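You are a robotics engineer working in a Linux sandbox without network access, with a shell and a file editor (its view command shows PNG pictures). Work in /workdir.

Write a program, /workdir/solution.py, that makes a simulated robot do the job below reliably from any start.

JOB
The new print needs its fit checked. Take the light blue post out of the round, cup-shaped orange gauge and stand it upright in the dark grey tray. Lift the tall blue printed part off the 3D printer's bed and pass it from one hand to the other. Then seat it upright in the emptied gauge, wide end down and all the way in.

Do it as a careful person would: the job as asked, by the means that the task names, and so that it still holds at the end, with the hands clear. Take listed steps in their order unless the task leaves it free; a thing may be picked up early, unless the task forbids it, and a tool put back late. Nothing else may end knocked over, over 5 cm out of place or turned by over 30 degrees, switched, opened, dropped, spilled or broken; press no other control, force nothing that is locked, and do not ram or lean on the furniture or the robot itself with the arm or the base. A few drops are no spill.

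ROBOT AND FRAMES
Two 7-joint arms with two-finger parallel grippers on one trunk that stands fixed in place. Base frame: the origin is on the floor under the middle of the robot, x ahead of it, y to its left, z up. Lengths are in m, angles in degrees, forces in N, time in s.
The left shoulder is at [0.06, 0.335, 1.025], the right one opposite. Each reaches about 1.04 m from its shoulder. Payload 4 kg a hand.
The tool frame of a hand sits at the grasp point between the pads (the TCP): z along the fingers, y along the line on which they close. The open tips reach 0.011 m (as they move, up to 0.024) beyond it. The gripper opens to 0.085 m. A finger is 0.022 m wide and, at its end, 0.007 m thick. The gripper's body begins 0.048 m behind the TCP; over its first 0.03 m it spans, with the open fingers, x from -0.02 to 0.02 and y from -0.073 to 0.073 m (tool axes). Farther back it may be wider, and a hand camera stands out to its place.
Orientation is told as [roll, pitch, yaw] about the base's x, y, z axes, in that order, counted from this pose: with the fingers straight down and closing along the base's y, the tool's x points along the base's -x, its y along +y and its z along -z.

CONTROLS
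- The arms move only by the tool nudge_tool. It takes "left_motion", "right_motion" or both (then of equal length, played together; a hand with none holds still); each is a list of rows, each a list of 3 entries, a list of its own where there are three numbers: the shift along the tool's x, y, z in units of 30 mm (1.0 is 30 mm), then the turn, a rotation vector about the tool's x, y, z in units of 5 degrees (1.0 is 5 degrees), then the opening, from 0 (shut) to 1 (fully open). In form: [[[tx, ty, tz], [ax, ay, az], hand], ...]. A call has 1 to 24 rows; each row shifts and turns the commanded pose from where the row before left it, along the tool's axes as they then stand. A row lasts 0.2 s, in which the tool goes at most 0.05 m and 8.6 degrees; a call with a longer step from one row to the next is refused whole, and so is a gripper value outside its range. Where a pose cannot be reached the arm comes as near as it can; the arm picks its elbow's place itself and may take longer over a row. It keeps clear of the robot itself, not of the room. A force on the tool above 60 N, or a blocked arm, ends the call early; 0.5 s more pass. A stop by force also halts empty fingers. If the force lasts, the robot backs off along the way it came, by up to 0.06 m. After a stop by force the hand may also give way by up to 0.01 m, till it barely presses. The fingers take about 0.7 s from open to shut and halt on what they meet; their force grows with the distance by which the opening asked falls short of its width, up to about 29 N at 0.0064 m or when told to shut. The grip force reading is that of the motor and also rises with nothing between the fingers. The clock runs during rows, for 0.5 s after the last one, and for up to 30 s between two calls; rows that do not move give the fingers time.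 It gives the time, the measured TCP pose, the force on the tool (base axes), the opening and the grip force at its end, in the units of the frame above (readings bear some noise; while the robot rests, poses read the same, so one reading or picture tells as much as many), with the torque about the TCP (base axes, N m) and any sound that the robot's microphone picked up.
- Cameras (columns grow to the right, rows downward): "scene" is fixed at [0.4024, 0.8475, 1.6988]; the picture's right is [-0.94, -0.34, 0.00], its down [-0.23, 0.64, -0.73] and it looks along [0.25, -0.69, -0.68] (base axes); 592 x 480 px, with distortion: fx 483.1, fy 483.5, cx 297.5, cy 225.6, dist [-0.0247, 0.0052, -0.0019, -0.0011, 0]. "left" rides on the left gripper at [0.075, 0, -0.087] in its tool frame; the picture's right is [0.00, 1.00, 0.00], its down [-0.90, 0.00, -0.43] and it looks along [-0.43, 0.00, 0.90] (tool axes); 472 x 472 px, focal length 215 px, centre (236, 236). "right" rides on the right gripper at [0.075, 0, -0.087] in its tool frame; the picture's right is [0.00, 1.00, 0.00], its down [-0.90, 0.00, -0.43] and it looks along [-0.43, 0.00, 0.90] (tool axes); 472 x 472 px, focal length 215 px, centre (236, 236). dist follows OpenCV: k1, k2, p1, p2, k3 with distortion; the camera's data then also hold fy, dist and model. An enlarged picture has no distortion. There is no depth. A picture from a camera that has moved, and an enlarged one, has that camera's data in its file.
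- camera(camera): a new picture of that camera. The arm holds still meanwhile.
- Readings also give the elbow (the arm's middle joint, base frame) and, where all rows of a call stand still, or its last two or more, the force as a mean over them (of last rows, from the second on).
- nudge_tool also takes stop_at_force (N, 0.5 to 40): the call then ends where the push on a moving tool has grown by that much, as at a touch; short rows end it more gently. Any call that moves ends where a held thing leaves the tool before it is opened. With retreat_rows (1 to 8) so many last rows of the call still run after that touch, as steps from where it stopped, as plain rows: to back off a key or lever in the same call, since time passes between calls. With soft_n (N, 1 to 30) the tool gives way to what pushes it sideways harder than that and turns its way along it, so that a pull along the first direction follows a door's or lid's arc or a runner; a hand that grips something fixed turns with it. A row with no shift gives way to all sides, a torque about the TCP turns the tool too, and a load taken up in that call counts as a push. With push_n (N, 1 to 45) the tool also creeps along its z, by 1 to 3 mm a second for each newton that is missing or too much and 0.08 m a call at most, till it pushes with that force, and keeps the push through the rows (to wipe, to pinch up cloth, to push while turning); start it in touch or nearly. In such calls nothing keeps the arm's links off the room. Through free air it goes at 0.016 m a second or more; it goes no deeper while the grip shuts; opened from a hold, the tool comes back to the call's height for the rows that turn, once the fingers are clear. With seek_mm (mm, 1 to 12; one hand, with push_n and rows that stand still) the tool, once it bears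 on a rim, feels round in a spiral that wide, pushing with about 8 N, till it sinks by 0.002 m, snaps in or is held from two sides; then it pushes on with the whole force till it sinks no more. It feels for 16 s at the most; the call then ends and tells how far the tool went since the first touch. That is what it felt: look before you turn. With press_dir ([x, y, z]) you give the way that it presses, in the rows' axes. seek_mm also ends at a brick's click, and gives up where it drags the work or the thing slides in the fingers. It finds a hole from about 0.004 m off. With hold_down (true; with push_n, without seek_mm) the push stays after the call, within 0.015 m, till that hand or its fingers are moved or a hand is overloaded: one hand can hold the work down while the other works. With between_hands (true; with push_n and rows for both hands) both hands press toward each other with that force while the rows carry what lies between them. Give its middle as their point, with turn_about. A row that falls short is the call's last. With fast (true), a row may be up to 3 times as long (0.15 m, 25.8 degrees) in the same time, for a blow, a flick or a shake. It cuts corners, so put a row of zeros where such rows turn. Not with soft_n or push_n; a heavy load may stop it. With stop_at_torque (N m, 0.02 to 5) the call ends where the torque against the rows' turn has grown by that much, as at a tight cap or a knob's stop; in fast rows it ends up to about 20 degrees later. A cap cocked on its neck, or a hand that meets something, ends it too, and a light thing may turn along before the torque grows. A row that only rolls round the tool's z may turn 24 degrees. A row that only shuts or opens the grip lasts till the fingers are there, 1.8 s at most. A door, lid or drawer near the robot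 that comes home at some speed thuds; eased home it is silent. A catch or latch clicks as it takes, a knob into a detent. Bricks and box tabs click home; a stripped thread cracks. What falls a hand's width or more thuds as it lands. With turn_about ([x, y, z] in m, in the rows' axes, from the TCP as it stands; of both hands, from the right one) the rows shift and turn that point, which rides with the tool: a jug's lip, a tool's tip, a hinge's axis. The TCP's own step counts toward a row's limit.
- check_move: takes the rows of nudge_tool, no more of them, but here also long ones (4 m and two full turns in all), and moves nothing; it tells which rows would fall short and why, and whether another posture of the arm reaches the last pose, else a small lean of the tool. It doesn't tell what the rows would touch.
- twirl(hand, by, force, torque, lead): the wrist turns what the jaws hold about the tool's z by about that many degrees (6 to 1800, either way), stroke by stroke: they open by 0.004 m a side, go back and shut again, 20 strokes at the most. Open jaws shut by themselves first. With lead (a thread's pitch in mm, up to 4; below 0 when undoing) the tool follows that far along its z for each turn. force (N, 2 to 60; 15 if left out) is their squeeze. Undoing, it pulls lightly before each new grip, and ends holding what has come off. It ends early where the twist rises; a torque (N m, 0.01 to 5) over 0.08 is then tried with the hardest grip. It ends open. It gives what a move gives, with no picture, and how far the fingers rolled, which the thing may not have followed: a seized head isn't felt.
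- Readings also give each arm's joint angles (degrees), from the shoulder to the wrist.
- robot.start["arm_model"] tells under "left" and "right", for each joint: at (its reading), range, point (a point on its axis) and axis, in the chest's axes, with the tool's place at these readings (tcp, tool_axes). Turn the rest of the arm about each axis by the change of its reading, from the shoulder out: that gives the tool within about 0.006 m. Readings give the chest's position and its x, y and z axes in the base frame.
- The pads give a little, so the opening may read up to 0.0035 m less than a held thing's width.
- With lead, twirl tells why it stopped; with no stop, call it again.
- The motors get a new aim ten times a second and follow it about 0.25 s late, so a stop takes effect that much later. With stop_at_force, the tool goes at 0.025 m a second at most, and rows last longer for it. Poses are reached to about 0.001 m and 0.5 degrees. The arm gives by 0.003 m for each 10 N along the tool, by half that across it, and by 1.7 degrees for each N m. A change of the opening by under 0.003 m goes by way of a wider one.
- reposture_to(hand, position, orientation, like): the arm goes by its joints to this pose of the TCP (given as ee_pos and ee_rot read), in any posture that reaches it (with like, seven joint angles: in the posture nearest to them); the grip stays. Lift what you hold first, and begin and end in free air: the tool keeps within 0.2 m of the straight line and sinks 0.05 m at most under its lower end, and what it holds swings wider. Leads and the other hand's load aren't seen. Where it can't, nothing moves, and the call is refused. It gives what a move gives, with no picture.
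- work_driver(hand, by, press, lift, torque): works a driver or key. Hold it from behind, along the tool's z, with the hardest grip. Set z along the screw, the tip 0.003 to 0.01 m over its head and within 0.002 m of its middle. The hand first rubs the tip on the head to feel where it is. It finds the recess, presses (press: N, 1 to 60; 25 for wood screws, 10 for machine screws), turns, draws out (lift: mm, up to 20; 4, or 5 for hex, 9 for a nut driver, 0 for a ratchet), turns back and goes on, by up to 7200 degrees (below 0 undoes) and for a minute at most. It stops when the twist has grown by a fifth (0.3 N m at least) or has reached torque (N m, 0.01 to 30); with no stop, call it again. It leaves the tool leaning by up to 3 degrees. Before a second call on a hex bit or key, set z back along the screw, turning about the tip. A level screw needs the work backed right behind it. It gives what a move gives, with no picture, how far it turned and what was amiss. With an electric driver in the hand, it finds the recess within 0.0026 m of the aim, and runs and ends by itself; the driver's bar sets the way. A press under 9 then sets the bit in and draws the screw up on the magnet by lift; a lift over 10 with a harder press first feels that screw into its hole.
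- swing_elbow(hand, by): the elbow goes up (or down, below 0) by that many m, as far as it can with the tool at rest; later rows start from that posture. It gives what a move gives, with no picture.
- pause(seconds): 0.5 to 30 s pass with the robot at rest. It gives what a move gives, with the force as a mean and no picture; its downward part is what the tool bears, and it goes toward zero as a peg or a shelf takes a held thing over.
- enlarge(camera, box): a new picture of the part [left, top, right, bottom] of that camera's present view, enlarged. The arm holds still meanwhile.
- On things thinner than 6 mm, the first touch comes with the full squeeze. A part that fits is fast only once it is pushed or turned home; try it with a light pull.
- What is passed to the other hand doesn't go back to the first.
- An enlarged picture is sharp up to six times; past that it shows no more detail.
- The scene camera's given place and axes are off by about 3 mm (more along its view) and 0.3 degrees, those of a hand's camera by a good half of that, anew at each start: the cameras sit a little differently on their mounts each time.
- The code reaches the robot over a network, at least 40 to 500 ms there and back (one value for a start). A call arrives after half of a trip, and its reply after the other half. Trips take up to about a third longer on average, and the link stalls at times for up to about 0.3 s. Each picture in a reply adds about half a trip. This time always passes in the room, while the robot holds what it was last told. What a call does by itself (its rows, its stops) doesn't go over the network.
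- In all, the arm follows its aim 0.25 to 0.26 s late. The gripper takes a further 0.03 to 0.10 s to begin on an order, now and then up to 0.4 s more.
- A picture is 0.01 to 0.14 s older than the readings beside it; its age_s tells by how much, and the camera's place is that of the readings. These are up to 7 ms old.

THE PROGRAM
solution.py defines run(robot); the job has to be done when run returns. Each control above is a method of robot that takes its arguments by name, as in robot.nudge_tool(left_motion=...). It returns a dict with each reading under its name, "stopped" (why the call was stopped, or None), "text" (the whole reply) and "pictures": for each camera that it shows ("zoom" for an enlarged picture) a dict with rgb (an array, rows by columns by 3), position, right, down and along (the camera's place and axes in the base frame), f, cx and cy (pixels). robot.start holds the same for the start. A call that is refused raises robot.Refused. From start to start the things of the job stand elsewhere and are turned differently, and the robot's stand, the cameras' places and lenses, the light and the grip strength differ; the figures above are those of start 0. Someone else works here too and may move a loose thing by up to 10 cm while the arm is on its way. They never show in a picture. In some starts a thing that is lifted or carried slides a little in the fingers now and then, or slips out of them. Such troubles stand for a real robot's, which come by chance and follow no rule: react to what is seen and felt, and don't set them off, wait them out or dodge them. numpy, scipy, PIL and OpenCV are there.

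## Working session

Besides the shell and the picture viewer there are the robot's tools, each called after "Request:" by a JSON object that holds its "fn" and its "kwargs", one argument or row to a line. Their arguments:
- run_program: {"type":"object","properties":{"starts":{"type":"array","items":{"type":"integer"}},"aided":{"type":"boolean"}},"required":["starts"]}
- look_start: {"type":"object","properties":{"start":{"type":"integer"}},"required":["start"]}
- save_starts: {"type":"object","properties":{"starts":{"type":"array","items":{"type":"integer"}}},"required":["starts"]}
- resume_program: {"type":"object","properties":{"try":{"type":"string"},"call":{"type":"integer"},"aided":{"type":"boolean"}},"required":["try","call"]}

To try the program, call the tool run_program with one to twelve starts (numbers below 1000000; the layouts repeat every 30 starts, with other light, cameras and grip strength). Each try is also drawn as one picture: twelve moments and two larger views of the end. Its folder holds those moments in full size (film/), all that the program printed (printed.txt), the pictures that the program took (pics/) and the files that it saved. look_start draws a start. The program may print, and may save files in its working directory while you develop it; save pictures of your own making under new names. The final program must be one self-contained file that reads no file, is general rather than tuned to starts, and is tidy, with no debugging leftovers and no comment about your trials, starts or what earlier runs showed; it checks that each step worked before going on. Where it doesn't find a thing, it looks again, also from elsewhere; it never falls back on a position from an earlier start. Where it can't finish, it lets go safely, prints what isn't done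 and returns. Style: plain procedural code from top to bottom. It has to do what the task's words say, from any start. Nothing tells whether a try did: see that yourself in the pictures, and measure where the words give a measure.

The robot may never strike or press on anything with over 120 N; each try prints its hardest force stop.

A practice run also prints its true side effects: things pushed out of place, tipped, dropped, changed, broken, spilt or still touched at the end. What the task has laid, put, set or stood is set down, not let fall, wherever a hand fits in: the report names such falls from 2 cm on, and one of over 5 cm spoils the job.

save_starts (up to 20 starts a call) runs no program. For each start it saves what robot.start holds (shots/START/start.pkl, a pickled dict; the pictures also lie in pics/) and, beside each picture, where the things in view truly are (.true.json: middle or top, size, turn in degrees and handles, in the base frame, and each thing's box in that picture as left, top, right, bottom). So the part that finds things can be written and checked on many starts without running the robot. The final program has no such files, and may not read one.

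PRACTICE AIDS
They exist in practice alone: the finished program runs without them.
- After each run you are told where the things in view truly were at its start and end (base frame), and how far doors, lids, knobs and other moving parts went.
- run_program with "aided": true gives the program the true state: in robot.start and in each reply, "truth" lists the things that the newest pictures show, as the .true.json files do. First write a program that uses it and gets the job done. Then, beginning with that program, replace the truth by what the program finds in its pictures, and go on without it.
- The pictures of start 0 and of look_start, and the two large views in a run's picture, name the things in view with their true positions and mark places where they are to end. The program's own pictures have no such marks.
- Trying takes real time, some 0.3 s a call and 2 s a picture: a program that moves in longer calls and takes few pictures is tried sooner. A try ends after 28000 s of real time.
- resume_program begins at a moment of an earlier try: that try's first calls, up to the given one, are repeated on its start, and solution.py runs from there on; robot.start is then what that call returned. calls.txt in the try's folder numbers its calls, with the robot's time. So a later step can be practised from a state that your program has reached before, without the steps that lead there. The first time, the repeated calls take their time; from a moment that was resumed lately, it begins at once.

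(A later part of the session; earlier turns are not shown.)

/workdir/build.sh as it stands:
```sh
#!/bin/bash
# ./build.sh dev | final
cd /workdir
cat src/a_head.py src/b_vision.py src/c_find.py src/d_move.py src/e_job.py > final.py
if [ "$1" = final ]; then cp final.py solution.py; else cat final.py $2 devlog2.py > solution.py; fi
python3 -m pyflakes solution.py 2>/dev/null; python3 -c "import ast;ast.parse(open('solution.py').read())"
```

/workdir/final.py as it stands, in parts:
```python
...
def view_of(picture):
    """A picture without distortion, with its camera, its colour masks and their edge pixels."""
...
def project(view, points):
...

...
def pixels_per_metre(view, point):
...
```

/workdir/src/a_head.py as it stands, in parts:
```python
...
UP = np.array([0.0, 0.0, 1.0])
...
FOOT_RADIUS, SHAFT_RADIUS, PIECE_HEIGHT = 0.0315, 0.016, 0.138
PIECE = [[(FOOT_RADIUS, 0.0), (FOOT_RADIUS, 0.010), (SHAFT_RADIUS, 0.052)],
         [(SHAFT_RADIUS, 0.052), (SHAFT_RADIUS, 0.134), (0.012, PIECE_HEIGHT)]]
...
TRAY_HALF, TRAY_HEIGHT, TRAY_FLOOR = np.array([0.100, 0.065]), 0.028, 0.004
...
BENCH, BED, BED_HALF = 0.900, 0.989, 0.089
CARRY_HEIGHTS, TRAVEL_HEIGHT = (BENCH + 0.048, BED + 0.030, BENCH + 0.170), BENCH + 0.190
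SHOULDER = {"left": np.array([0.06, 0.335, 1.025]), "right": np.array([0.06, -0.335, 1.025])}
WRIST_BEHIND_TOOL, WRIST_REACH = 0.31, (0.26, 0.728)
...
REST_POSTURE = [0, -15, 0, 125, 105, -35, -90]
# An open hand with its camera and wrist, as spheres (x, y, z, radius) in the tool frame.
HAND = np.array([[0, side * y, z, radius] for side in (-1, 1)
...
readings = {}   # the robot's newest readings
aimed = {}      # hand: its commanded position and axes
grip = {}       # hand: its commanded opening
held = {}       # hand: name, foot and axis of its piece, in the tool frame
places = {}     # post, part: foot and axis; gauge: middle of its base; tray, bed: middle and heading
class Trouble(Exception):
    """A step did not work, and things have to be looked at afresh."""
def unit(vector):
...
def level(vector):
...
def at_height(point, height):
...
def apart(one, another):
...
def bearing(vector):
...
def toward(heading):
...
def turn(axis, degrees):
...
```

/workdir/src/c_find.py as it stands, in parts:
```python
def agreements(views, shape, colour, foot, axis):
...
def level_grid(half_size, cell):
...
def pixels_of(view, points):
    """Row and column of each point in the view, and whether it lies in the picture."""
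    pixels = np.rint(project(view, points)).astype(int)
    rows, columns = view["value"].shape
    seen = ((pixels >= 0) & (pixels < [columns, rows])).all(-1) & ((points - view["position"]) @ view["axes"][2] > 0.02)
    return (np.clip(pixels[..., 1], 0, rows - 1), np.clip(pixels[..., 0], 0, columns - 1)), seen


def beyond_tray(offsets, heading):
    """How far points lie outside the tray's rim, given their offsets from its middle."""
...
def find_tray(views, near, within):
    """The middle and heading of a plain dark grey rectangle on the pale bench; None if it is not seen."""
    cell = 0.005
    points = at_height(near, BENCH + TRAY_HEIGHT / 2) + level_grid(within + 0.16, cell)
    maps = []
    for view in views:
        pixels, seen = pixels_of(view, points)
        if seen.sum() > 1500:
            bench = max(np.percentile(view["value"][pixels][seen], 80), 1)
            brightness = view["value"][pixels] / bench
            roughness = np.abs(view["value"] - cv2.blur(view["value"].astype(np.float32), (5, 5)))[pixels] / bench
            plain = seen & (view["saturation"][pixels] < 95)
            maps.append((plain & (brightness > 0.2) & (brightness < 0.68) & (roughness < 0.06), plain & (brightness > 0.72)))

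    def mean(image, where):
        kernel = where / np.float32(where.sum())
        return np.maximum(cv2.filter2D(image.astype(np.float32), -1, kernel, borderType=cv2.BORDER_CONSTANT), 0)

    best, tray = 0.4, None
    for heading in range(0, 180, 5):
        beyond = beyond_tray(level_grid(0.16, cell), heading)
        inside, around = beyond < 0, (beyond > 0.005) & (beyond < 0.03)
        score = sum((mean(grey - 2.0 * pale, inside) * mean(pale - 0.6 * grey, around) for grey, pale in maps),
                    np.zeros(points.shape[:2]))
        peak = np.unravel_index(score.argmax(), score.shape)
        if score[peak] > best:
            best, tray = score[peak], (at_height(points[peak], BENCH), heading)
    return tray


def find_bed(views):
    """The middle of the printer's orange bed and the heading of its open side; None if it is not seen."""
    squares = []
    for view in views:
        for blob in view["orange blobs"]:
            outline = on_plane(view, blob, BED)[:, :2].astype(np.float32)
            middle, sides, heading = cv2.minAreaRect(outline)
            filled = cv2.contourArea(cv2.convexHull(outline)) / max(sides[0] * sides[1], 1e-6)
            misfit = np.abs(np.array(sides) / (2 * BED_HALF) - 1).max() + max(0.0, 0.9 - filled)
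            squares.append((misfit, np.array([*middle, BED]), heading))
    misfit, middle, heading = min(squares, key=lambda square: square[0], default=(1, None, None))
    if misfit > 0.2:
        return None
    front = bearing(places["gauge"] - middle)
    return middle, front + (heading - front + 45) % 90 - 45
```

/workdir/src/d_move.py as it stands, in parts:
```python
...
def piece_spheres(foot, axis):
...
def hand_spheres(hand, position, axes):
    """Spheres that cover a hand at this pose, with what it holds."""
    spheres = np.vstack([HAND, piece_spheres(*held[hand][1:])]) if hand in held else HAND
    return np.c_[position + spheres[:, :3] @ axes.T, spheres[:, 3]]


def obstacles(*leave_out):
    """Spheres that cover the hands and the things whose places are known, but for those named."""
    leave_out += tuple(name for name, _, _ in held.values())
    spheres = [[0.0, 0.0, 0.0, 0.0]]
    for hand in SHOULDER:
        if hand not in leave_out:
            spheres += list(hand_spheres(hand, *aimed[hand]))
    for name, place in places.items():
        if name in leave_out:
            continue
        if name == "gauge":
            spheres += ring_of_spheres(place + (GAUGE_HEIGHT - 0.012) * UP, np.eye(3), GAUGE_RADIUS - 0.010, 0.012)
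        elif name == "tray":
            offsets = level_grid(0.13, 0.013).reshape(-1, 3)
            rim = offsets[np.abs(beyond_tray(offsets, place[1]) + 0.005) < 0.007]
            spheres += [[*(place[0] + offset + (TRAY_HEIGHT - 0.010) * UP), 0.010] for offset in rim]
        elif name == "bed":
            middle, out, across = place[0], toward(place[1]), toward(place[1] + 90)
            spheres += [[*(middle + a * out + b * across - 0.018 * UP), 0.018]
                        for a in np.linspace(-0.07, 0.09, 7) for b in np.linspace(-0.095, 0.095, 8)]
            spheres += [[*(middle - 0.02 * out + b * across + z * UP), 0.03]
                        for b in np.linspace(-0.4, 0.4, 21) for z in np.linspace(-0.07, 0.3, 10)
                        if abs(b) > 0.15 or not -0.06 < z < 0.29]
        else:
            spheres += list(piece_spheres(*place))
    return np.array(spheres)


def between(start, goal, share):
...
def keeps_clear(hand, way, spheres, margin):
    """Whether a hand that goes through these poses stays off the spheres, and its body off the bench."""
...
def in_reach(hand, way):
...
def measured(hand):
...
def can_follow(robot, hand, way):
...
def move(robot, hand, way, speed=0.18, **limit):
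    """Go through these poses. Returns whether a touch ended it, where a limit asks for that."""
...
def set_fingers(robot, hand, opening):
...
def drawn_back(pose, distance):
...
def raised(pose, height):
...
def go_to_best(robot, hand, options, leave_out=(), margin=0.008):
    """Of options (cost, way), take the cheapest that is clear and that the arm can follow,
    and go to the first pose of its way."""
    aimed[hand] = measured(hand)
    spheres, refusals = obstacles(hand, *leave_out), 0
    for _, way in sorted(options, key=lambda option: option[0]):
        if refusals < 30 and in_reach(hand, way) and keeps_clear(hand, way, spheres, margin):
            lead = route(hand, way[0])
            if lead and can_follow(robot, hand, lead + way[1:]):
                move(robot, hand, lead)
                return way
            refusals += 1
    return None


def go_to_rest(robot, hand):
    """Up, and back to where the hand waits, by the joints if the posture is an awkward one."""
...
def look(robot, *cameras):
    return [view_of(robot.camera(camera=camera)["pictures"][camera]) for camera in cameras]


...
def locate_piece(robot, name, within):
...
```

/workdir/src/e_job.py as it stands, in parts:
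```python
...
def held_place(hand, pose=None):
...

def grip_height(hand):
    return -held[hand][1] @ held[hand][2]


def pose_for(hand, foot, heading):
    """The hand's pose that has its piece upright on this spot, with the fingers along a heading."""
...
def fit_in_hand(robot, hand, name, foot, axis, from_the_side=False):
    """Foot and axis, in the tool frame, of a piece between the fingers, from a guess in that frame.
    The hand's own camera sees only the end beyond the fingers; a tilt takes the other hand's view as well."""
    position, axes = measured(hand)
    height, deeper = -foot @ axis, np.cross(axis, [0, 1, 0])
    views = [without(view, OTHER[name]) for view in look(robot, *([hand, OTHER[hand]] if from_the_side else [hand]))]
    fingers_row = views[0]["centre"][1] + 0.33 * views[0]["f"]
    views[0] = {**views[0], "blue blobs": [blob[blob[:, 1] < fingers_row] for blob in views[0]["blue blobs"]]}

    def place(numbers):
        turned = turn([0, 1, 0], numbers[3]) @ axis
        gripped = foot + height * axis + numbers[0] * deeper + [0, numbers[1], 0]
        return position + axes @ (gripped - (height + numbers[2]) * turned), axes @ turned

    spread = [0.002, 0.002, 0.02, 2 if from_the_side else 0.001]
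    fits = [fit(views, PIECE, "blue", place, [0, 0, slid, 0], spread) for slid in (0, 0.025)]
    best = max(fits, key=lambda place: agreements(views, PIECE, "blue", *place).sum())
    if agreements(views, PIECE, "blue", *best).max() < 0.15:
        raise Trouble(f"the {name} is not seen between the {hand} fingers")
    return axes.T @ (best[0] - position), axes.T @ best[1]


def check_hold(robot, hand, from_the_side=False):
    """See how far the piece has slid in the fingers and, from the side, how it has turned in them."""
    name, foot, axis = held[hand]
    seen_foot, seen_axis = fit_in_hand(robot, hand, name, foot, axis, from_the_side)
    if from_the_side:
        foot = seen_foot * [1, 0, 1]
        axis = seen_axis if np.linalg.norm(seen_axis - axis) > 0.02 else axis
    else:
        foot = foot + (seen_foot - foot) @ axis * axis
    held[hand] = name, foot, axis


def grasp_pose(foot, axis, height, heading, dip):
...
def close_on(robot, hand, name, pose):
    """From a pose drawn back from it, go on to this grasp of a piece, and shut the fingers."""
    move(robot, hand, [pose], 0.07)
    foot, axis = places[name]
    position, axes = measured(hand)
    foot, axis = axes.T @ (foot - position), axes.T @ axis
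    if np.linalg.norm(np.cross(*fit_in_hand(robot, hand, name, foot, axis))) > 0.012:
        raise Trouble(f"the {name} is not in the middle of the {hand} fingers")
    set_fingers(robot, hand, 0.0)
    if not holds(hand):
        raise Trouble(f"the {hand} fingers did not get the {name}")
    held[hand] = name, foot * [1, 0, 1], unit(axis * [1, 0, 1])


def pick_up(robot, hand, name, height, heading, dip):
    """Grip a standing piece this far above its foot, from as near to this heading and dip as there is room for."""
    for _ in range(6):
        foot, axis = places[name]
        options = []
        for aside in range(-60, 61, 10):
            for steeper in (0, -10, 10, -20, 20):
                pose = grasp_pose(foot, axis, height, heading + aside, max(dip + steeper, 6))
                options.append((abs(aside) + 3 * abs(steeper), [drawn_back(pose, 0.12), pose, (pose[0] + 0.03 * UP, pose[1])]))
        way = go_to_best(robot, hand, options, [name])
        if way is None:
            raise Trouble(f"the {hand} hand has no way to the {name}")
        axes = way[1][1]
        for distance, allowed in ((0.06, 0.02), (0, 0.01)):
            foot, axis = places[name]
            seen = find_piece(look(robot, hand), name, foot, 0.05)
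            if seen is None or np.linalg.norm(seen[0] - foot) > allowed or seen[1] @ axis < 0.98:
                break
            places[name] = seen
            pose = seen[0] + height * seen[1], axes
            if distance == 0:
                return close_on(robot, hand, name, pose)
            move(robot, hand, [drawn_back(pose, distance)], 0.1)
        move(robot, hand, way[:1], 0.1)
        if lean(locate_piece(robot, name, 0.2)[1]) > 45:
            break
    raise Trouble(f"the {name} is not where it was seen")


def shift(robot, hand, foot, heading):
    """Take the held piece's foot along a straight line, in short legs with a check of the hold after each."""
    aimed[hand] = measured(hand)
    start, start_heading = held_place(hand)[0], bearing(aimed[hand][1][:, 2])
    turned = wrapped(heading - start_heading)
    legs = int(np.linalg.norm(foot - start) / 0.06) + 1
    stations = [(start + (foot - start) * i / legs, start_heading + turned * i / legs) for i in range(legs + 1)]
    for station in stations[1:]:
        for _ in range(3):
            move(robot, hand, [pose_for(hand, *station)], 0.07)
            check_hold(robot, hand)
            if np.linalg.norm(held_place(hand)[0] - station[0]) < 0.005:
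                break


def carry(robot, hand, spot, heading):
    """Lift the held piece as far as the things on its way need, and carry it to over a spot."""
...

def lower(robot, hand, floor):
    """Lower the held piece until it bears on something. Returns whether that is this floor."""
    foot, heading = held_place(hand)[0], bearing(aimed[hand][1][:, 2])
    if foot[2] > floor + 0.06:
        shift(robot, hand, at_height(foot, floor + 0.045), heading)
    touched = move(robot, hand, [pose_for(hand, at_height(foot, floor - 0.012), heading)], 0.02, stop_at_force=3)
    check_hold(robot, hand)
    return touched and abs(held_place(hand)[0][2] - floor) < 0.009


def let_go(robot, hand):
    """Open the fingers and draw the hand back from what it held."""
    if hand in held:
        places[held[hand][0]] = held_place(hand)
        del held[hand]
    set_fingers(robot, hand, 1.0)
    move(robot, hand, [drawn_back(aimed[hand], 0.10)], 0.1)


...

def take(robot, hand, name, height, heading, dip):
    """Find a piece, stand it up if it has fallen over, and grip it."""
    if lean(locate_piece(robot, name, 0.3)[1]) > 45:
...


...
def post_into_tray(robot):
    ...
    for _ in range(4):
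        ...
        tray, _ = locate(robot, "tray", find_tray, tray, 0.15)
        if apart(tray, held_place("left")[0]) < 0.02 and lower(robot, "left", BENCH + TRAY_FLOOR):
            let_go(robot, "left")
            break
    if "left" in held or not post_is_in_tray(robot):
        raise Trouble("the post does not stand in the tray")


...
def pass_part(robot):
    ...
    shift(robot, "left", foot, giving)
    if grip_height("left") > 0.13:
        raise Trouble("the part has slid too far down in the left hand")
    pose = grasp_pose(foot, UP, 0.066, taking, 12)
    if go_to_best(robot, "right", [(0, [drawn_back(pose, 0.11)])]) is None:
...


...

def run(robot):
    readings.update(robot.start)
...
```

```bash
cd /workdir; rm runs/009_start0/spy.pkl; df -h . | tail -1; python3 - <<'E'
s=open('src/a_head.py').read()
a=s.index('# An open hand with');b=s.index('OTHER =')
s=s[:a]+'''# An open hand with its camera and wrist, as spheres (x, y, z, radius) in the tool frame, and their y when it is shut.
HAND = np.array([[0, side * y, z, radius] for side in (-1, 1)
                 for y, z, radius in ((0.046, 0.0, 0.013), (0.050, -0.028, 0.017), (0.051, -0.060, 0.022))]
                + [[0, 0, -z, 0.043 + 0.03 * z] for z in (0.10, 0.14, 0.18, 0.22, 0.26, 0.30, 0.34)]
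                + [[0.075, 0, -0.105, 0.032], [0.05, 0, -0.16, 0.035]])
FINGERS_SHUT = np.array([-0.004, -0.018, -0.040, 0.004, 0.018, 0.040])
'''+s[b:]
open('src/a_head.py','w').write(s)

s=open('src/c_find.py').read()
s=s.replace('''    return (np.clip(pixels[..., 1], 0, rows - 1), np.clip(pixels[..., 0], 0, columns - 1)), seen
''','''    pixels = np.clip(pixels[..., 1], 0, rows - 1), np.clip(pixels[..., 0], 0, columns - 1)
    return pixels, seen & (view["robot"][pixels] == 0)
''').replace('and whether it lies in the picture."""','and whether it lies in the picture, clear of the robot."""')
a=s.index('    best, tray = 0.4, None');b=s.index('def find_bed')
s=s[:a]+'''    def scores(heading):
        beyond = beyond_tray(level_grid(0.16, cell), heading)
        inside, around = beyond < 0, (beyond > 0.005) & (beyond < 0.03)
        return sum((mean(grey - 2.0 * pale, inside) * mean(pale - 0.6 * grey, around) for grey, pale in maps),
                   np.zeros(points.shape[:2]))

    by_heading = {heading: scores(heading) for heading in range(0, 180, 5)}
    heading = max(by_heading, key=lambda heading: by_heading[heading].max())
    best = by_heading[heading]
    if "tray" in places and best.max() > 0.15:
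        # A partly hidden tray is hard to place, so it counts as unmoved while its known place fits about as well.
        known, known_heading = places["tray"]
        if by_heading[known_heading][np.linalg.norm((points - known)[..., :2], axis=-1) < 0.008].max(initial=0) > 0.7 * best.max():
            return places["tray"]
    return (at_height(points[np.unravel_index(best.argmax(), best.shape)], BENCH), heading) if best.max() > 0.45 else None


'''+s[b:]
open('src/c_find.py','w').write(s)

s=open('src/d_move.py').read()
s=s.replace('''    spheres = np.vstack([HAND, piece_spheres(*held[hand][1:])]) if hand in held else HAND
    return np.c_[position + spheres[:, :3] @ axes.T, spheres[:, 3]]
''','''    spheres = np.vstack([HAND, piece_spheres(*held[hand][1:])]) if hand in held else HAND.copy()
    opening = 0.38 if hand in held else grip[hand]
    spheres[:6, 1] = opening * spheres[:6, 1] + (1 - opening) * FINGERS_SHUT
    return np.c_[position + spheres[:, :3] @ axes.T, spheres[:, 3]]


def arm_spheres(hand):
    """Spheres that cover an arm and its hand as they stand."""
    position, axes = aimed[hand]
    elbow, wrist = np.array(readings[hand + "_elbow"]), position - WRIST_BEHIND_TOOL * axes[:, 2]
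    links = np.vstack([np.linspace(SHOULDER[hand], elbow, 11), np.linspace(elbow, wrist, 9)])
    return np.vstack([np.c_[links, np.full(len(links), 0.055)], hand_spheres(hand, position, axes)])
''').replace("spheres += list(hand_spheres(hand, *aimed[hand]))","spheres += list(arm_spheres(hand))").replace("cover the hands and the things","cover the arms and the things")
s=s.replace('''    return [view_of(robot.camera(camera=camera)["pictures"][camera]) for camera in cameras]
''','''    """New views, each with a mask of where the robot is in it."""
    views = [view_of(robot.camera(camera=camera)["pictures"][camera]) for camera in cameras]
    for camera, view in zip(cameras, views):
        view["robot"] = np.zeros(view["value"].shape, np.uint8)
        for hand in SHOULDER:
            if hand == camera:
                view["robot"][int(view["centre"][1] + 0.27 * view["f"]):] = 1
                continue
            for *middle, radius in arm_spheres(hand):
                if (middle - view["position"]) @ view["axes"][2] > 0.1:
                    column, row = project(view, middle).astype(int).tolist()
                    cv2.circle(view["robot"], (column, row), int(1.15 * radius * pixels_per_metre(view, middle)), 1, cv2.FILLED)
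    return views
''')
open('src/d_move.py','w').write(s)

s=open('src/e_job.py').read()
s=s.replace('''    if agreements(views, PIECE, "blue", *best).max() < 0.15:
        raise Trouble(f"the {name} is not seen between the {hand} fingers")
''','''    if agreements(views, PIECE, "blue", *best).max() < 0.15:
        return None
''').replace('''    seen_foot, seen_axis = fit_in_hand(robot, hand, name, foot, axis, from_the_side)
    if from_the_side:
        foot = seen_foot * [1, 0, 1]
        axis = seen_axis if np.linalg.norm(seen_axis - axis) > 0.02 else axis
    else:
        foot = foot + (seen_foot - foot) @ axis * axis
    held[hand] = name, foot, axis
''','''    seen = fit_in_hand(robot, hand, name, foot, axis, from_the_side)
    if seen is None:
        foot = -PIECE_HEIGHT * axis
    elif from_the_side:
        foot, axis = seen[0] * [1, 0, 1], seen[1] if np.linalg.norm(seen[1] - axis) > 0.02 else axis
    else:
        foot = foot + (seen[0] - foot) @ axis * axis
    held[hand] = name, foot, axis
    if not firmly_held(hand):
        raise Trouble(f"the {name} has slid to the tips of the {hand} fingers")
''').replace('''def grip_height(hand):
    return -held[hand][1] @ held[hand][2]
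''','''def firmly_held(hand):
    return -held[hand][1] @ held[hand][2] < PIECE_HEIGHT - 0.008
''').replace('''    if np.linalg.norm(np.cross(*fit_in_hand(robot, hand, name, foot, axis))) > 0.012:
''','''    seen = fit_in_hand(robot, hand, name, foot, axis)
    if seen is None or np.linalg.norm(seen[0] - foot) > 0.012:
''').replace('''    if grip_height("left") > 0.13:
        raise Trouble("the part has slid too far down in the left hand")
''','').replace("np.linalg.norm(foot - start) / 0.06","np.linalg.norm(foot - start) / 0.045")
a=s.index('def lower');b=s.index('def take(')
s=s[:a]+'''def touch_down(robot, hand):
    """Lower the held piece slowly until it bears on something."""
    position, axes = aimed[hand] = measured(hand)
    return move(robot, hand, [(position - (held_place(hand)[0][2] - BENCH + 0.012) * UP, axes)], 0.02, stop_at_force=3)


def let_go(robot, hand):
    """Open the fingers and draw the hand back from what was between them."""
    if hand in held:
        places[held[hand][0]] = held_place(hand)
        del held[hand]
    if grip[hand] < 1:
        set_fingers(robot, hand, 1.0)
        move(robot, hand, [drawn_back(aimed[hand], 0.10)], 0.1)


def free_spots():
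    """Spots of the bench between printer and gauge, with room for a piece to stand."""
    gauge, (bed, front), (tray, tray_heading) = places["gauge"], places["bed"], places["tray"]
    spots = [at_height(gauge + (bed - gauge) * share + aside * toward(front - 90), BENCH)
             for share in np.linspace(0, 0.6, 13) for aside in np.linspace(-0.02, 0.16, 10)]
    return [spot for spot in spots if apart(spot, gauge) > 0.095 and beyond_tray(spot - tray, tray_heading) > 0.055
            and (spot - bed) @ toward(front) > 0.17]


def carry_aside(robot, hand):
    """Carry a piece that is firmly held to over the nearest free spot."""
    if hand in held and firmly_held(hand):
        foot = held_place(hand)[0]
        spot = min(free_spots(), key=lambda spot: apart(spot, foot), default=foot)
        carry(robot, hand, spot, bearing(aimed[hand][1][:, 2]))


def set_down(robot, hand):
    if hand in held:
        touch_down(robot, hand)


def lying_grasp(foot, axis, height, roll, dip, flip):
    """A grasp of a lying piece from above, drawn back as far as the finger tips need to clear its floor."""
    position, axes = grasp_pose(foot, axis, height, bearing(axis) + roll, dip)
    axes = axes @ turn(UP, flip)
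    floor = min(foot[2] - FOOT_RADIUS * np.hypot(*axis[:2]), (foot + 0.134 * axis)[2] - SHAFT_RADIUS)
    floor = BED if floor > BED - 0.02 else BENCH + TRAY_FLOOR * (beyond_tray(position - places["tray"][0], places["tray"][1]) < 0)
    tips = np.array([[x, side * y, z] for x in (-0.011, 0.011) for side in (-1, 1) for y, z in ((0.036, 0.019), (0.023, 0.023))])
    back = (floor + 0.002 - (position + tips @ axes.T)[:, 2].min()) / max(-axes[2, 2], 0.1)
    return drawn_back((position, axes), max(back, 0)), back


def stand_up(robot, hand, name):
    """Pick up a piece that has fallen over and stand it on a free spot."""
    set_fingers(robot, hand, 0.68)
    for _ in range(4):
        foot, axis = places[name]
        options = []
        for height in (0.085, 0.105):
            for roll in (0, -15, 15, -28, 28):
                for dip in (5, 15, 25, 35, 45):
                    for flip in (0, 180):
                        pose, back = lying_grasp(foot, axis, height, roll, dip, flip)
                        if back < 0.015:
                            cost = abs(roll) + abs(dip - 20) / 3 + 30 * (pose[1][:, 0] @ unit(level(foot - SHOULDER[hand])) < -0.2)
                            options.append((cost, [drawn_back(pose, 0.09), pose], (height, roll, dip, flip)))
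        chosen = go_to_best(robot, hand, options, [name], 0.002)
        if chosen is None:
            raise Trouble(f"the {hand} hand cannot reach the fallen {name}")
        seen, seen_axis = locate_piece(robot, name, 0.15)
        if np.linalg.norm(seen - foot) < 0.015 and seen_axis @ axis > 0.98:
            break
    pose, _ = lying_grasp(*places[name], *chosen[2])
    move(robot, hand, [drawn_back(pose, 0.06)], 0.1)
    close_on(robot, hand, name, pose)
    erect(robot, hand)
    touch_down(robot, hand)
    let_go(robot, hand)
    go_to_rest(robot, hand)


def erect(robot, hand):
    """Lift a piece that was gripped lying, and turn it upright on the way to a free spot."""
    start = aimed[hand] = measured(hand)
    options = []
    for height in (BENCH + 0.13, BENCH + 0.19):
        for spot in sorted(free_spots(), key=lambda spot: apart(spot, start[0]))[:40:8]:
            for aside in range(-60, 61, 15):
                end = pose_for(hand, at_height(spot, CARRY_HEIGHTS[0]), bearing(spot - SHOULDER[hand]) + aside)
                twist = np.degrees(Rotation.from_matrix(end[1] @ start[1].T).magnitude())
                for early in (0, 0.3):
                    lifted = raised(between(start, (start[0], end[1]), early), height)
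                    way = [raised(start, start[0][2] + 0.035), lifted, raised(end, height), end]
                    options.append((twist + 500 * (height + apart(spot, start[0])) + 30 * early, way))
    spheres = obstacles(hand)
    for _, way in sorted(options, key=lambda option: option[0]):
        if in_reach(hand, way[1:]) and keeps_clear(hand, way[1:], spheres, 0.008) and can_follow(robot, hand, way):
            move(robot, hand, way, 0.07)
            return check_hold(robot, hand)
    touch_down(robot, hand)
    let_go(robot, hand)
    raise Trouble(f"the {hand} hand has no room to turn the fallen piece upright")


'''+s[b:]
a=s.index('        if apart(tray, held_place("left")[0]) < 0.02');b=s.index('    if "left" in held or not post_is')
s=s[:a]+'''        if apart(tray, held_place("left")[0]) < 0.012 and touch_down(robot, "left"):
            check_hold(robot, "left")
            if held_place("left")[0][2] < BENCH + TRAY_FLOOR + 0.009:
                let_go(robot, "left")
                break
'''+s[b:]
a=s.index('''        try:
            if hand in held:
                set_aside''');b=s.index('def run(')
s=s[:a]+'''        for step in (carry_aside, set_down, let_go, go_to_rest):
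            try:
                step(robot, hand)
            except (Trouble, robot.Refused) as trouble:
                print("While clearing the hands:", trouble)


'''+s[b:]
s=s.replace('''        way = go_to_best(robot, hand, options, [name])
        if way is None:
            raise Trouble(f"the {hand} hand has no way to the {name}")
''','''        chosen = go_to_best(robot, hand, options, [name])
        if chosen is None:
            raise Trouble(f"the {hand} hand has no way to the {name}")
        way = chosen[1]
''')
open('src/e_job.py','w').write(s)
s=open('src/d_move.py').read()
s=s.replace('''    for _, way in sorted(options, key=lambda option: option[0]):
        if refusals''','''    for option in sorted(options, key=lambda option: option[0]):
        way = option[1]
        if refusals''').replace("                return way\n","                return option\n").replace("Of options (cost, way), take","Of options (cost, way, ...), take")
open('src/d_move.py','w').write(s)
E
./build.sh dev
```

```text
/dev/vda        252G  2.7G   79G   4% /
```

Request:
{"fn": "run_program", "kwargs": {
  "starts": [1,2,4,8,15,18,24,27],
  "aided": true
}}

```text
start 1: the program ran to its end; ended at 134 s after 141 calls; force stops 0; side effects: none; picture: runs/011_start1/film.png
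truly, at the start (base frame, m): light blue printed post middle [0.638, 0.285, 0.975], turned 45.0 degrees; finished parts tray middle [0.565, 0.422, 0.914], turned 42.0 degrees; blue printed part middle [0.917, 0.021, 1.058], turned 45.0 degrees; orange flange gauge middle [0.639, 0.285, 0.915], turned 45.0 degrees; near touch panel middle [0.294, 0.579, 0.919], turned 49.0 degrees
truly, at the end (base frame, m): light blue printed post middle [0.561, 0.423, 0.973], turned 70.0 degrees; finished parts tray middle [0.565, 0.422, 0.914], turned 42.0 degrees; blue printed part middle [0.631, 0.284, 0.975], turned 12.0 degrees; orange flange gauge middle [0.632, 0.284, 0.915], turned 44.0 degrees; laptop middle [0.598, -0.26, 0.91], turned 45.0 degrees; rubber stamp middle [0.3, -0.378, 0.939], turned 45.0 degrees; near touch panel middle [0.294, 0.579, 0.919], turned 49.0 degrees
truly, parts that move: near touch panel stop button slides from 0 (shut) to 5 (open) mm: -0 at the start, -0 to -0 on the way, -0 at the end; print bed slides from 0 (shut) to 170 (open) mm: 0 at the start, 0 to 0 on the way, 0 at the end; bed cable chain slides from 0 (shut) to 85 (open) mm: 0 at the start, 0 to 0 on the way, 0 at the end; gantry cable chain slides from 0 (shut) to 85 (open) mm: 0 at the start, 0 to 0.1 on the way, 0.1 at the end; left airtight box clip turns from 0 (shut) to 95 (open) degrees: 0 at the start, 0 to 0 on the way, 0 at the end; print head slides from 0 (shut) to 110 (open) mm: 0 at the start, 0 to 0 on the way, 0 at the end; printer gantry slides from 0 (shut) to 168 (open) mm: 0 at the start, 0 to 0.1 on the way, 0.1 at the end; head cable chain slides from 0 (shut) to 55 (open) mm: 0 at the start, 0 to 0 on the way, 0 at the end
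[141] The post stands in the tray and the part is seated in the gauge.

start 2: the program ran to its end; ended at 157 s after 149 calls; force stops 0; side effects: none; picture: runs/011_start2/film.png
truly, at the start (base frame, m): light blue printed post middle [0.535, 0.252, 0.975], turned 45.0 degrees; finished parts tray middle [0.678, 0.443, 0.914], turned 96.0 degrees; blue printed part middle [0.882, 0.056, 1.058], turned 45.0 degrees; orange flange gauge middle [0.535, 0.252, 0.915], turned 45.0 degrees; laptop middle [0.562, -0.225, 0.91], turned 45.0 degrees; rubber stamp middle [0.265, -0.343, 0.939], turned 45.0 degrees
truly, at the end (base frame, m): light blue printed post middle [0.678, 0.443, 0.973], turned 74.0 degrees; finished parts tray middle [0.678, 0.442, 0.914], turned 96.0 degrees; blue printed part middle [0.531, 0.257, 0.975], turned 23.0 degrees; orange flange gauge middle [0.531, 0.257, 0.915], turned 46.0 degrees; laptop middle [0.562, -0.225, 0.91], turned 45.0 degrees; rubber stamp middle [0.265, -0.343, 0.939], turned 45.0 degrees; laptop lid middle [0.715, -0.378, 1.026], turned to 128.1 degrees (shut 0.0, open 135.0); job card middle [0.375, -0.431, 0.901], turned 135.0 degrees
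truly, parts that move: laptop lid turns from 0 (shut) to 135 (open) degrees: 128.1 at the start, 128.1 to 128.1 on the way, 128.1 at the end; print bed slides from 0 (shut) to 170 (open) mm: 0 at the start, 0 to 0 on the way, 0 at the end; left airtight box clip turns from 0 (shut) to 95 (open) degrees: 0 at the start, 0 to 0 on the way, 0 at the end; gantry cable chain slides from 0 (shut) to 85 (open) mm: 0 at the start, 0 to 0.1 on the way, 0.1 at the end; print head slides from 0 (shut) to 110 (open) mm: 0 at the start, 0 to 0 on the way, 0 at the end; printer gantry slides from 0 (shut) to 168 (open) mm: 0 at the start, 0 to 0.1 on the way, 0.1 at the end; head cable chain slides from 0 (shut) to 55 (open) mm: 0 at the start, 0 to 0 on the way, 0 at the end
[149] The post stands in the tray and the part is seated in the gauge.

start 4: the program ran to its end; ended at 139 s after 145 calls; force stops 0; side effects: none; picture: runs/011_start4/film.png
truly, at the start (base frame, m): light blue printed post middle [0.666, 0.242, 0.975], turned 45.0 degrees; finished parts tray middle [0.831, 0.358, 0.914], turned -116.0 degrees; blue printed part middle [0.988, 0.021, 1.058], turned 45.0 degrees; orange flange gauge middle [0.666, 0.242, 0.915], turned 45.0 degrees; rubber stamp middle [0.371, -0.378, 0.939], turned 45.0 degrees
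truly, at the end (base frame, m): light blue printed post middle [0.833, 0.364, 0.973], turned 65.0 degrees; finished parts tray middle [0.831, 0.358, 0.914], turned -116.0 degrees; blue printed part middle [0.663, 0.249, 0.975], turned 16.0 degrees; orange flange gauge middle [0.664, 0.248, 0.915], turned 45.0 degrees; laptop middle [0.668, -0.26, 0.91], turned 45.0 degrees; rubber stamp middle [0.371, -0.378, 0.939], turned 45.0 degrees; near touch panel middle [0.365, 0.579, 0.919], turned 49.0 degrees
truly, parts that move: print bed slides from 0 (shut) to 170 (open) mm: 0 at the start, 0 to 0 on the way, 0 at the end; gantry cable chain slides from 0 (shut) to 85 (open) mm: 0 at the start, 0 to 0.1 on the way, 0.1 at the end; bed cable chain slides from 0 (shut) to 85 (open) mm: 0 at the start, 0 to 0 on the way, 0 at the end; left airtight box clip turns from 0 (shut) to 95 (open) degrees: 0 at the start, 0 to 0 on the way, 0 at the end; print head slides from 0 (shut) to 110 (open) mm: 0 at the start, 0 to 0 on the way, 0 at the end; printer gantry slides from 0 (shut) to 168 (open) mm: 0 at the start, 0 to 0.1 on the way, 0.1 at the end; head cable chain slides from 0 (shut) to 55 (open) mm: 0 at the start, 0 to 0 on the way, 0 at the end
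[145] The post stands in the tray and the part is seated in the gauge.

start 8: the program ran to its end; ended at 131 s after 149 calls; force stops 0; side effects: none; picture: runs/011_start8/film.png
truly, at the start (base frame, m): light blue printed post middle [0.631, 0.136, 0.975], turned 45.0 degrees; finished parts tray middle [0.745, 0.371, 0.914], turned 112.0 degrees; blue printed part middle [0.988, -0.05, 1.058], turned 45.0 degrees; orange flange gauge middle [0.631, 0.136, 0.915], turned 45.0 degrees; rubber stamp middle [0.371, -0.449, 0.939], turned 45.0 degrees; near touch panel middle [0.365, 0.508, 0.919], turned 49.0 degrees
truly, at the end (base frame, m): light blue printed post middle [0.749, 0.376, 0.973], turned 77.0 degrees; finished parts tray middle [0.745, 0.371, 0.914], turned 112.0 degrees; blue printed part middle [0.626, 0.14, 0.975], turned 4.0 degrees; orange flange gauge middle [0.627, 0.14, 0.915], turned 46.0 degrees; near touch panel middle [0.365, 0.508, 0.919], turned 49.0 degrees; laptop middle [0.668, -0.331, 0.91], turned 45.0 degrees; near touch panel stop button middle [0.385, 0.633, 0.951], slid to -0.0 (shut 0.0, open 0.005); rubber stamp middle [0.371, -0.449, 0.939], turned 45.0 degrees
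truly, parts that move: near touch panel stop button slides from 0 (shut) to 5 (open) mm: -0 at the start, -0 to -0 on the way, -0 at the end; left airtight box clip turns from 0 (shut) to 95 (open) degrees: 0 at the start, 0 to 0 on the way, 0 at the end; print bed slides from 0 (shut) to 170 (open) mm: 0 at the start, 0 to 0 on the way, 0 at the end; gantry cable chain slides from 0 (shut) to 85 (open) mm: 0 at the start, 0 to 0 on the way, 0 at the end; print head slides from 0 (shut) to 110 (open) mm: 0 at the start, 0 to 0 on the way, 0 at the end; printer gantry slides from 0 (shut) to 168 (open) mm: 0 at the start, 0 to 0.1 on the way, 0.1 at the end; bed cable chain slides from 0 (shut) to 85 (open) mm: 0 at the start, 0 to 0 on the way, 0 at the end; head cable chain slides from 0 (shut) to 55 (open) mm: 0 at the start, 0 to 0 on the way, 0 at the end
[149] The post stands in the tray and the part is seated in the gauge.

start 15: the program ran to its end; ended at 205 s after 197 calls; force stops 0; side effects: none; picture: runs/011_start15/film.png
truly, at the start (base frame, m): light blue printed post middle [0.522, 0.24, 0.975], turned 45.0 degrees; finished parts tray middle [0.554, 0.447, 0.914], turned -137.0 degrees; blue printed part middle [0.882, 0.056, 1.058], turned 45.0 degrees; orange flange gauge middle [0.523, 0.24, 0.915], turned 45.0 degrees; laptop middle [0.562, -0.225, 0.91], turned 45.0 degrees
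truly, at the end (base frame, m): light blue printed post middle [0.552, 0.452, 0.973], turned 78.0 degrees; finished parts tray middle [0.554, 0.447, 0.914], turned -137.0 degrees; blue printed part middle [0.519, 0.242, 0.975], turned 19.0 degrees; orange flange gauge middle [0.52, 0.242, 0.915], turned 46.0 degrees; laptop middle [0.562, -0.225, 0.91], turned 45.0 degrees; rubber stamp middle [0.265, -0.343, 0.939], turned 45.0 degrees; laptop lid middle [0.715, -0.378, 1.026], turned to 128.1 degrees (shut 0.0, open 135.0); job card middle [0.375, -0.431, 0.901], turned 135.0 degrees
truly, parts that move: laptop lid turns from 0 (shut) to 135 (open) degrees: 128.1 at the start, 128.1 to 128.1 on the way, 128.1 at the end; print bed slides from 0 (shut) to 170 (open) mm: 0 at the start, 0 to 0 on the way, 0 at the end; left airtight box clip turns from 0 (shut) to 95 (open) degrees: 0 at the start, 0 to 0 on the way, 0 at the end; gantry cable chain slides from 0 (shut) to 85 (open) mm: 0 at the start, 0 to 0.1 on the way, 0.1 at the end; print head slides from 0 (shut) to 110 (open) mm: 0 at the start, 0 to 0 on the way, 0 at the end; printer gantry slides from 0 (shut) to 168 (open) mm: 0 at the start, 0 to 0.2 on the way, 0.2 at the end; bed cable chain slides from 0 (shut) to 85 (open) mm: 0 at the start, 0 to 0 on the way, 0 at the end; head cable chain slides from 0 (shut) to 55 (open) mm: 0 at the start, 0 to 0 on the way, 0 at the end
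[71] Trouble: the part has slid to the tips of the left fingers
[116] Trouble: the part slipped out of the left hand
[197] The post stands in the tray and the part is seated in the gauge.

start 18: the program ran to its end; ended at 148 s after 173 calls; force stops 0; side effects: none; picture: runs/011_start18/film.png
truly, at the start (base frame, m): light blue printed post middle [0.564, 0.211, 0.975], turned 45.0 degrees; finished parts tray middle [0.707, 0.442, 0.914], turned 148.0 degrees; blue printed part middle [0.917, 0.021, 1.058], turned 45.0 degrees; orange flange gauge middle [0.564, 0.211, 0.915], turned 45.0 degrees; laptop middle [0.598, -0.26, 0.91], turned 45.0 degrees; near touch panel middle [0.294, 0.579, 0.919], turned 49.0 degrees
truly, at the end (base frame, m): light blue printed post middle [0.709, 0.446, 0.973], turned 78.0 degrees; finished parts tray middle [0.707, 0.442, 0.914], turned 148.0 degrees; blue printed part middle [0.558, 0.215, 0.975], turned 5.0 degrees; orange flange gauge middle [0.558, 0.215, 0.915], turned 45.0 degrees; laptop middle [0.598, -0.26, 0.91], turned 45.0 degrees; rubber stamp middle [0.3, -0.378, 0.939], turned 45.0 degrees; near touch panel middle [0.294, 0.579, 0.919], turned 49.0 degrees
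truly, parts that move: print bed slides from 0 (shut) to 170 (open) mm: 0 at the start, 0 to 0 on the way, 0 at the end; left airtight box clip turns from 0 (shut) to 95 (open) degrees: 0 at the start, 0 to 0 on the way, 0 at the end; gantry cable chain slides from 0 (shut) to 85 (open) mm: 0 at the start, 0 to 0 on the way, 0 at the end; print head slides from 0 (shut) to 110 (open) mm: 0 at the start, 0 to 0 on the way, 0 at the end; printer gantry slides from 0 (shut) to 168 (open) mm: 0 at the start, 0 to 0.1 on the way, 0.1 at the end; head cable chain slides from 0 (shut) to 55 (open) mm: 0 at the start, 0 to 0 on the way, 0 at the end
[98] Trouble: the part has slid to the tips of the left fingers
[99] While clearing the hands: the part slipped out of the left hand
[173] The post stands in the tray and the part is seated in the gauge.

start 24: the program ran to its end; ended at 197 s after 165 calls; force stops 0; side effects: none; picture: runs/011_start24/film.png
truly, at the start (base frame, m): light blue printed post middle [0.729, 0.261, 0.975], turned 45.0 degrees; finished parts tray middle [0.887, 0.343, 0.914], turned 62.0 degrees; blue printed part middle [0.952, -0.015, 1.058], turned 45.0 degrees; orange flange gauge middle [0.729, 0.261, 0.915], turned 45.0 degrees; rubber stamp middle [0.336, -0.414, 0.939], turned 45.0 degrees; laptop middle [0.633, -0.296, 0.91], turned 45.0 degrees
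truly, at the end (base frame, m): light blue printed post middle [0.89, 0.346, 0.973], turned 62.0 degrees; finished parts tray middle [0.887, 0.343, 0.914], turned 62.0 degrees; blue printed part middle [0.725, 0.258, 0.975], turned 7.0 degrees; orange flange gauge middle [0.725, 0.258, 0.915], turned 44.0 degrees; laptop middle [0.633, -0.296, 0.91], turned 45.0 degrees; near touch panel middle [0.329, 0.544, 0.919], turned 49.0 degrees
truly, parts that move: print bed slides from 0 (shut) to 170 (open) mm: 0 at the start, 0 to 0 on the way, 0 at the end; gantry cable chain slides from 0 (shut) to 85 (open) mm: 0 at the start, 0 to 0 on the way, 0 at the end; left airtight box clip turns from 0 (shut) to 95 (open) degrees: 0 at the start, 0 to 0 on the way, 0 at the end; print head slides from 0 (shut) to 110 (open) mm: 0 at the start, 0 to 0 on the way, 0 at the end; bed cable chain slides from 0 (shut) to 85 (open) mm: 0 at the start, 0 to 0 on the way, 0 at the end; printer gantry slides from 0 (shut) to 168 (open) mm: 0 at the start, 0 to 0.1 on the way, 0.1 at the end; head cable chain slides from 0 (shut) to 55 (open) mm: 0 at the start, 0 to 0 on the way, 0 at the end
[165] The post stands in the tray and the part is seated in the gauge.

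start 27: the program ran to its end; ended at 122 s after 140 calls; force stops 0; side effects: none; picture: runs/011_start27/film.png
truly, at the start (base frame, m): light blue printed post middle [0.708, 0.281, 0.975], turned 45.0 degrees; finished parts tray middle [0.67, 0.493, 0.914], turned -90.0 degrees; blue printed part middle [0.917, 0.021, 1.058], turned 45.0 degrees; orange flange gauge middle [0.709, 0.281, 0.915], turned 45.0 degrees; laptop middle [0.598, -0.26, 0.91], turned 45.0 degrees
truly, at the end (base frame, m): light blue printed post middle [0.669, 0.5, 0.973], turned 74.0 degrees; finished parts tray middle [0.67, 0.493, 0.914], turned -90.0 degrees; blue printed part middle [0.705, 0.282, 0.975], turned 8.0 degrees; orange flange gauge middle [0.705, 0.282, 0.915], turned 45.0 degrees; laptop middle [0.598, -0.26, 0.91], turned 45.0 degrees; rubber stamp middle [0.3, -0.378, 0.939], turned 45.0 degrees; near touch panel middle [0.294, 0.579, 0.919], turned 49.0 degrees
truly, parts that move: print bed slides from 0 (shut) to 170 (open) mm: 0 at the start, 0 to 0 on the way, 0 at the end; gantry cable chain slides from 0 (shut) to 85 (open) mm: 0 at the start, 0 to 0 on the way, 0 at the end; bed cable chain slides from 0 (shut) to 85 (open) mm: 0 at the start, 0 to 0 on the way, 0 at the end; print head slides from 0 (shut) to 110 (open) mm: 0 at the start, 0 to 0 on the way, 0 at the end; left airtight box clip turns from 0 (shut) to 95 (open) degrees: 0 at the start, 0 to 0 on the way, 0 at the end; near touch panel stop button slides from 0 (shut) to 5 (open) mm: -0 at the start, -0 to -0 on the way, -0 at the end; printer gantry slides from 0 (shut) to 168 (open) mm: 0 at the start, 0 to 0.1 on the way, 0.1 at the end; head cable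 chain slides from 0 (shut) to 55 (open) mm: 0 at the start, 0 to 0 on the way, 0 at the end
[140] The post stands in the tray and the part is seated in the gauge.
```

```bash
cd /workdir; python3 summ.py runs/011_*
```

```text
011_start1 t=134 pics=82 F=4 qmargin=9 ins=1 post[-2  3] gauge moved 7 OK
011_start15 t=205 pics=111 F=7 qmargin=8 ins=1 post[-2 -5] gauge moved 4 OK
      70 part slid 31 l tilt0
      71 "Trouble: the part has slid to the tips of the left fingers"
      116 pass_part>carry>shift part [0.68  0.185 1.017]->[0.646 0.186 0.969] tilt0
      116 "Trouble: the part slipped out of the left hand"
      117 clear_hands>let_go>set_fingers part [0.646 0.186 0.969]->[0.658 0.203 0.975] tilt17
      118 clear_hands>let_go>move part [0.658 0.203 0.975]->[0.648 0.177 0.969] tilt0
011_start18 t=148 pics=98 F=5 qmargin=8 ins=1 post[ 0 -4] gauge moved 7 OK
      97 part slid 51 l tilt0
      98 "Trouble: the part has slid to the tips of the left fingers"
      99 "While clearing the hands: the part slipped out of the left hand"
      100 clear_hands>let_go>set_fingers part [0.655 0.155 0.969]->[0.669 0.173 0.975] tilt18
      101 clear_hands>let_go>move part [0.669 0.173 0.975]->[0.651 0.142 0.969] tilt0
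011_start2 t=156 pics=86 F=2 qmargin=12 ins=1 post[1 0] gauge moved 6 OK
      72 part slid 27 l tilt1
011_start24 t=197 pics=93 F=4 qmargin=17 ins=2 post[ 4 -1] gauge moved 5 OK
      29 post slid 7 l tilt0
      33 post slid 7 l tilt0
011_start27 t=122 pics=81 F=4 qmargin=17 ins=1 post[-7 -1] gauge moved 4 OK
011_start4 t=139 pics=84 F=4 qmargin=17 ins=1 post[-6 -1] gauge moved 6 OK
      119 part slid 5 r tilt0
011_start8 t=131 pics=86 F=5 qmargin=17 ins=1 post[ 3 -6] gauge moved 6 OK
```

```bash
cd /workdir; python3 trace.py runs/011_start15 108 121; python3 trace.py runs/011_start18 92 104; python3 trace.py runs/011_start24 118 165; python3 trace.py runs/011_start15 66 80
```

```text
108 pass_part>carry>shift l [752,182,1084] o 31 F [0,0,0] q    
       left:h=100~[1,-1,0]/0v0
110 pass_part>carry>shift l [750,182,1047] o 31 F [0,1,0] q    
       left:h=100~[1,-1,-1]/0v0
112 pass_part>carry>shift l [716,184,1048] o 31 F [0,0,-2] q    
       left:h=101~[1,-1,0]/0v1
114 pass_part>carry>shift l [680,185,1048] o 31 F [0,0,0] q    
       left:h=99~[1,-1,1]/0v1
116 pass_part>carry>shift l [644,187,1052] o 0 F [0,0,7] q    
   SAID Trouble: the part slipped out of the left hand
       part~[-1,0,0]/0v0
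117 clear_hands>let_go>set_fingers l [644,188,1052] o 85 F [0,0,2] q    
118 clear_hands>let_go l [585,266,1065] o 85 F [0,-1,0] q    
120 clear_hands>go_to_rest l [470,270,1171] o 85 F [1,0,1] q [-28,-17,-6,126,112,-44,-94]   
end t 205.0 {'post': ([0.552, 0.452, 0.973], 0), 'tray': ([0.554, 0.447, 0.914], 0), 'part': ([0.519, 0.242, 0.975], 0), 'gauge': ([0.52, 0.242, 0.915], 0)}
       left:h=102~[1,-2,-2]/0v0
93 pass_part>carry>shift l [720,155,1050] o 31 F [0,0,0] q    
       left:h=101~[1,-1,-1]/0v0
95 pass_part>carry>shift l [685,157,1050] o 31 F [0,1,-1] q    
       left:h=100~[1,-1,0]/0v0
97 pass_part>carry>shift l [651,160,1051] o 23 F [1,0,5] q    
   SAID Trouble: the part has slid to the tips of the left fingers
       left:h=138~[-3,5,13]/0v0
99 clear_hands>set_down>touch_down l [651,160,1052] o 0 F [1,0,1] q  stopped in row 2 (left hand): the force on the tool changed   
   SAID While clearing the hands: the part slipped out of the left hand
       part~[-2,5,0]/0v0
100 clear_hands>let_go>set_fingers l [651,161,1054] o 85 F [0,-1,3] q    
101 clear_hands>let_go l [595,243,1069] o 85 F [0,0,0] q    
103 clear_hands>go_to_rest l [470,269,1170] o 85 F [0,0,-1] q [-19,-17,-1,126,114,-41,-95]   
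end t 147.5 {'post': ([0.709, 0.446, 0.973], 0), 'tray': ([0.707, 0.442, 0.914], 0), 'part': ([0.558, 0.215, 0.975], 0), 'gauge': ([0.558, 0.215, 0.915], 0)}
119 seat_part>carry>shift r [771,207,1015] o 31 F [0,-1,0] q    
       right:h=70~[0,0,-2]/0v0
121 seat_part>carry>shift r [750,234,1016] o 31 F [0,0,0] q    
       right:h=69~[0,-1,-2]/0v0
123 seat_part>carry>shift r [730,258,1016] o 31 F [0,-1,0] q    
       right:h=69~[1,-1,-2]/0v0
       gauge~[-2,0]
       right:h=68~[0,-1,-1]/0v0
130 seat_part>insert r [722,263,1010] o 31 F [0,0,1] q    
131 seat_part>insert r [722,264,998] o 31 F [0,0,0] q    
132 seat_part>insert r [718,268,998] o 31 F [1,0,0] q    
133 seat_part>insert r [724,262,997] o 31 F [0,0,4] q    
134 seat_part>insert r [724,262,996] o 31 F [0,-1,1] q  stopped in row 4 (right hand): the force on the tool changed  
       right:h=69~[0,-1,-2]/0v1
137 seat_part>watch>go_to_best l [614,340,1058] o 85 F [0,0,1] q [-16,18,12,108,105,-52,-68]   
139 seat_part>carry>shift r [723,262,1018] o 31 F [0,0,-1] q    
       right:h=69~[-1,-1,-2]/0v1
141 seat_part>carry>shift r [727,260,1017] o 31 F [0,1,0] q    
       right:h=70~[-1,-1,-2]/0v0
       gauge~[-2,-1]
       right:h=69~[-1,-1,-1]/0v0
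148 seat_part>insert r [727,258,1011] o 31 F [0,0,-1] q    
149 seat_part>insert r [728,258,998] o 31 F [1,-1,-1] q    
150 seat_part>insert r [732,252,998] o 31 F [-1,0,-2] q    
151 seat_part>insert r [725,259,993] o 31 F [0,0,-1] q    
152 seat_part>insert r [726,258,973] o 31 F [0,0,0] q  stopped in row 8 (right hand): the force on the tool changed  
       part~[-1,-2,-2]/0v0
154 seat_part>let_go>set_fingers r [726,258,973] o 85 F [0,1,0] q    
155 seat_part>let_go r [652,193,993] o 85 F [0,0,0] q    
       part~[0,-2,-2]/0v0
       gauge~[-1,-1]
163 clear_hands>go_to_rest r [449,-101,1170] o 85 F [1,-1,0] q [6,-12,-2,128,97,-34,-80]   
165 clear_hands>go_to_rest l [470,270,1170] o 85 F [1,-1,0] q [-11,-17,5,126,116,-38,-98]   
   SAID The post stands in the tray and the part is seated in the gauge.
end t 196.9 {'post': ([0.89, 0.346, 0.973], 0), 'tray': ([0.887, 0.343, 0.914], 0), 'part': ([0.725, 0.258, 0.975], 0), 'gauge': ([0.725, 0.258, 0.915], 0)}
       gauge~[-2,-6]
       post~[0,-5,0]/0v0
70 pass_part>carry>shift l [880,52,1120] o 31 F [-1,0,1] q    
   SAID Trouble: the part has slid to the tips of the left fingers
       left:h=132~[2,-1,-1]/0v0
72 clear_hands>set_down>touch_down l [881,52,1120] o 31 F [0,0,2] q  stopped in row 3 (left hand): the force on the tool changed   
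       part~[2,-2,-2]/0v0
73 clear_hands>let_go>set_fingers l [881,52,1120] o 85 F [0,0,0] q    
74 clear_hands>let_go l [796,103,1137] o 85 F [0,0,0] q    
76 clear_hands>go_to_rest l [471,270,1170] o 85 F [1,0,0] q [-7,-17,8,126,117,-37,-98]   
       part~[1,-3,1]/0v0
end t 205.0 {'post': ([0.552, 0.452, 0.973], 0), 'tray': ([0.554, 0.447, 0.914], 0), 'part': ([0.519, 0.242, 0.975], 0), 'gauge': ([0.52, 0.242, 0.915], 0)}
```

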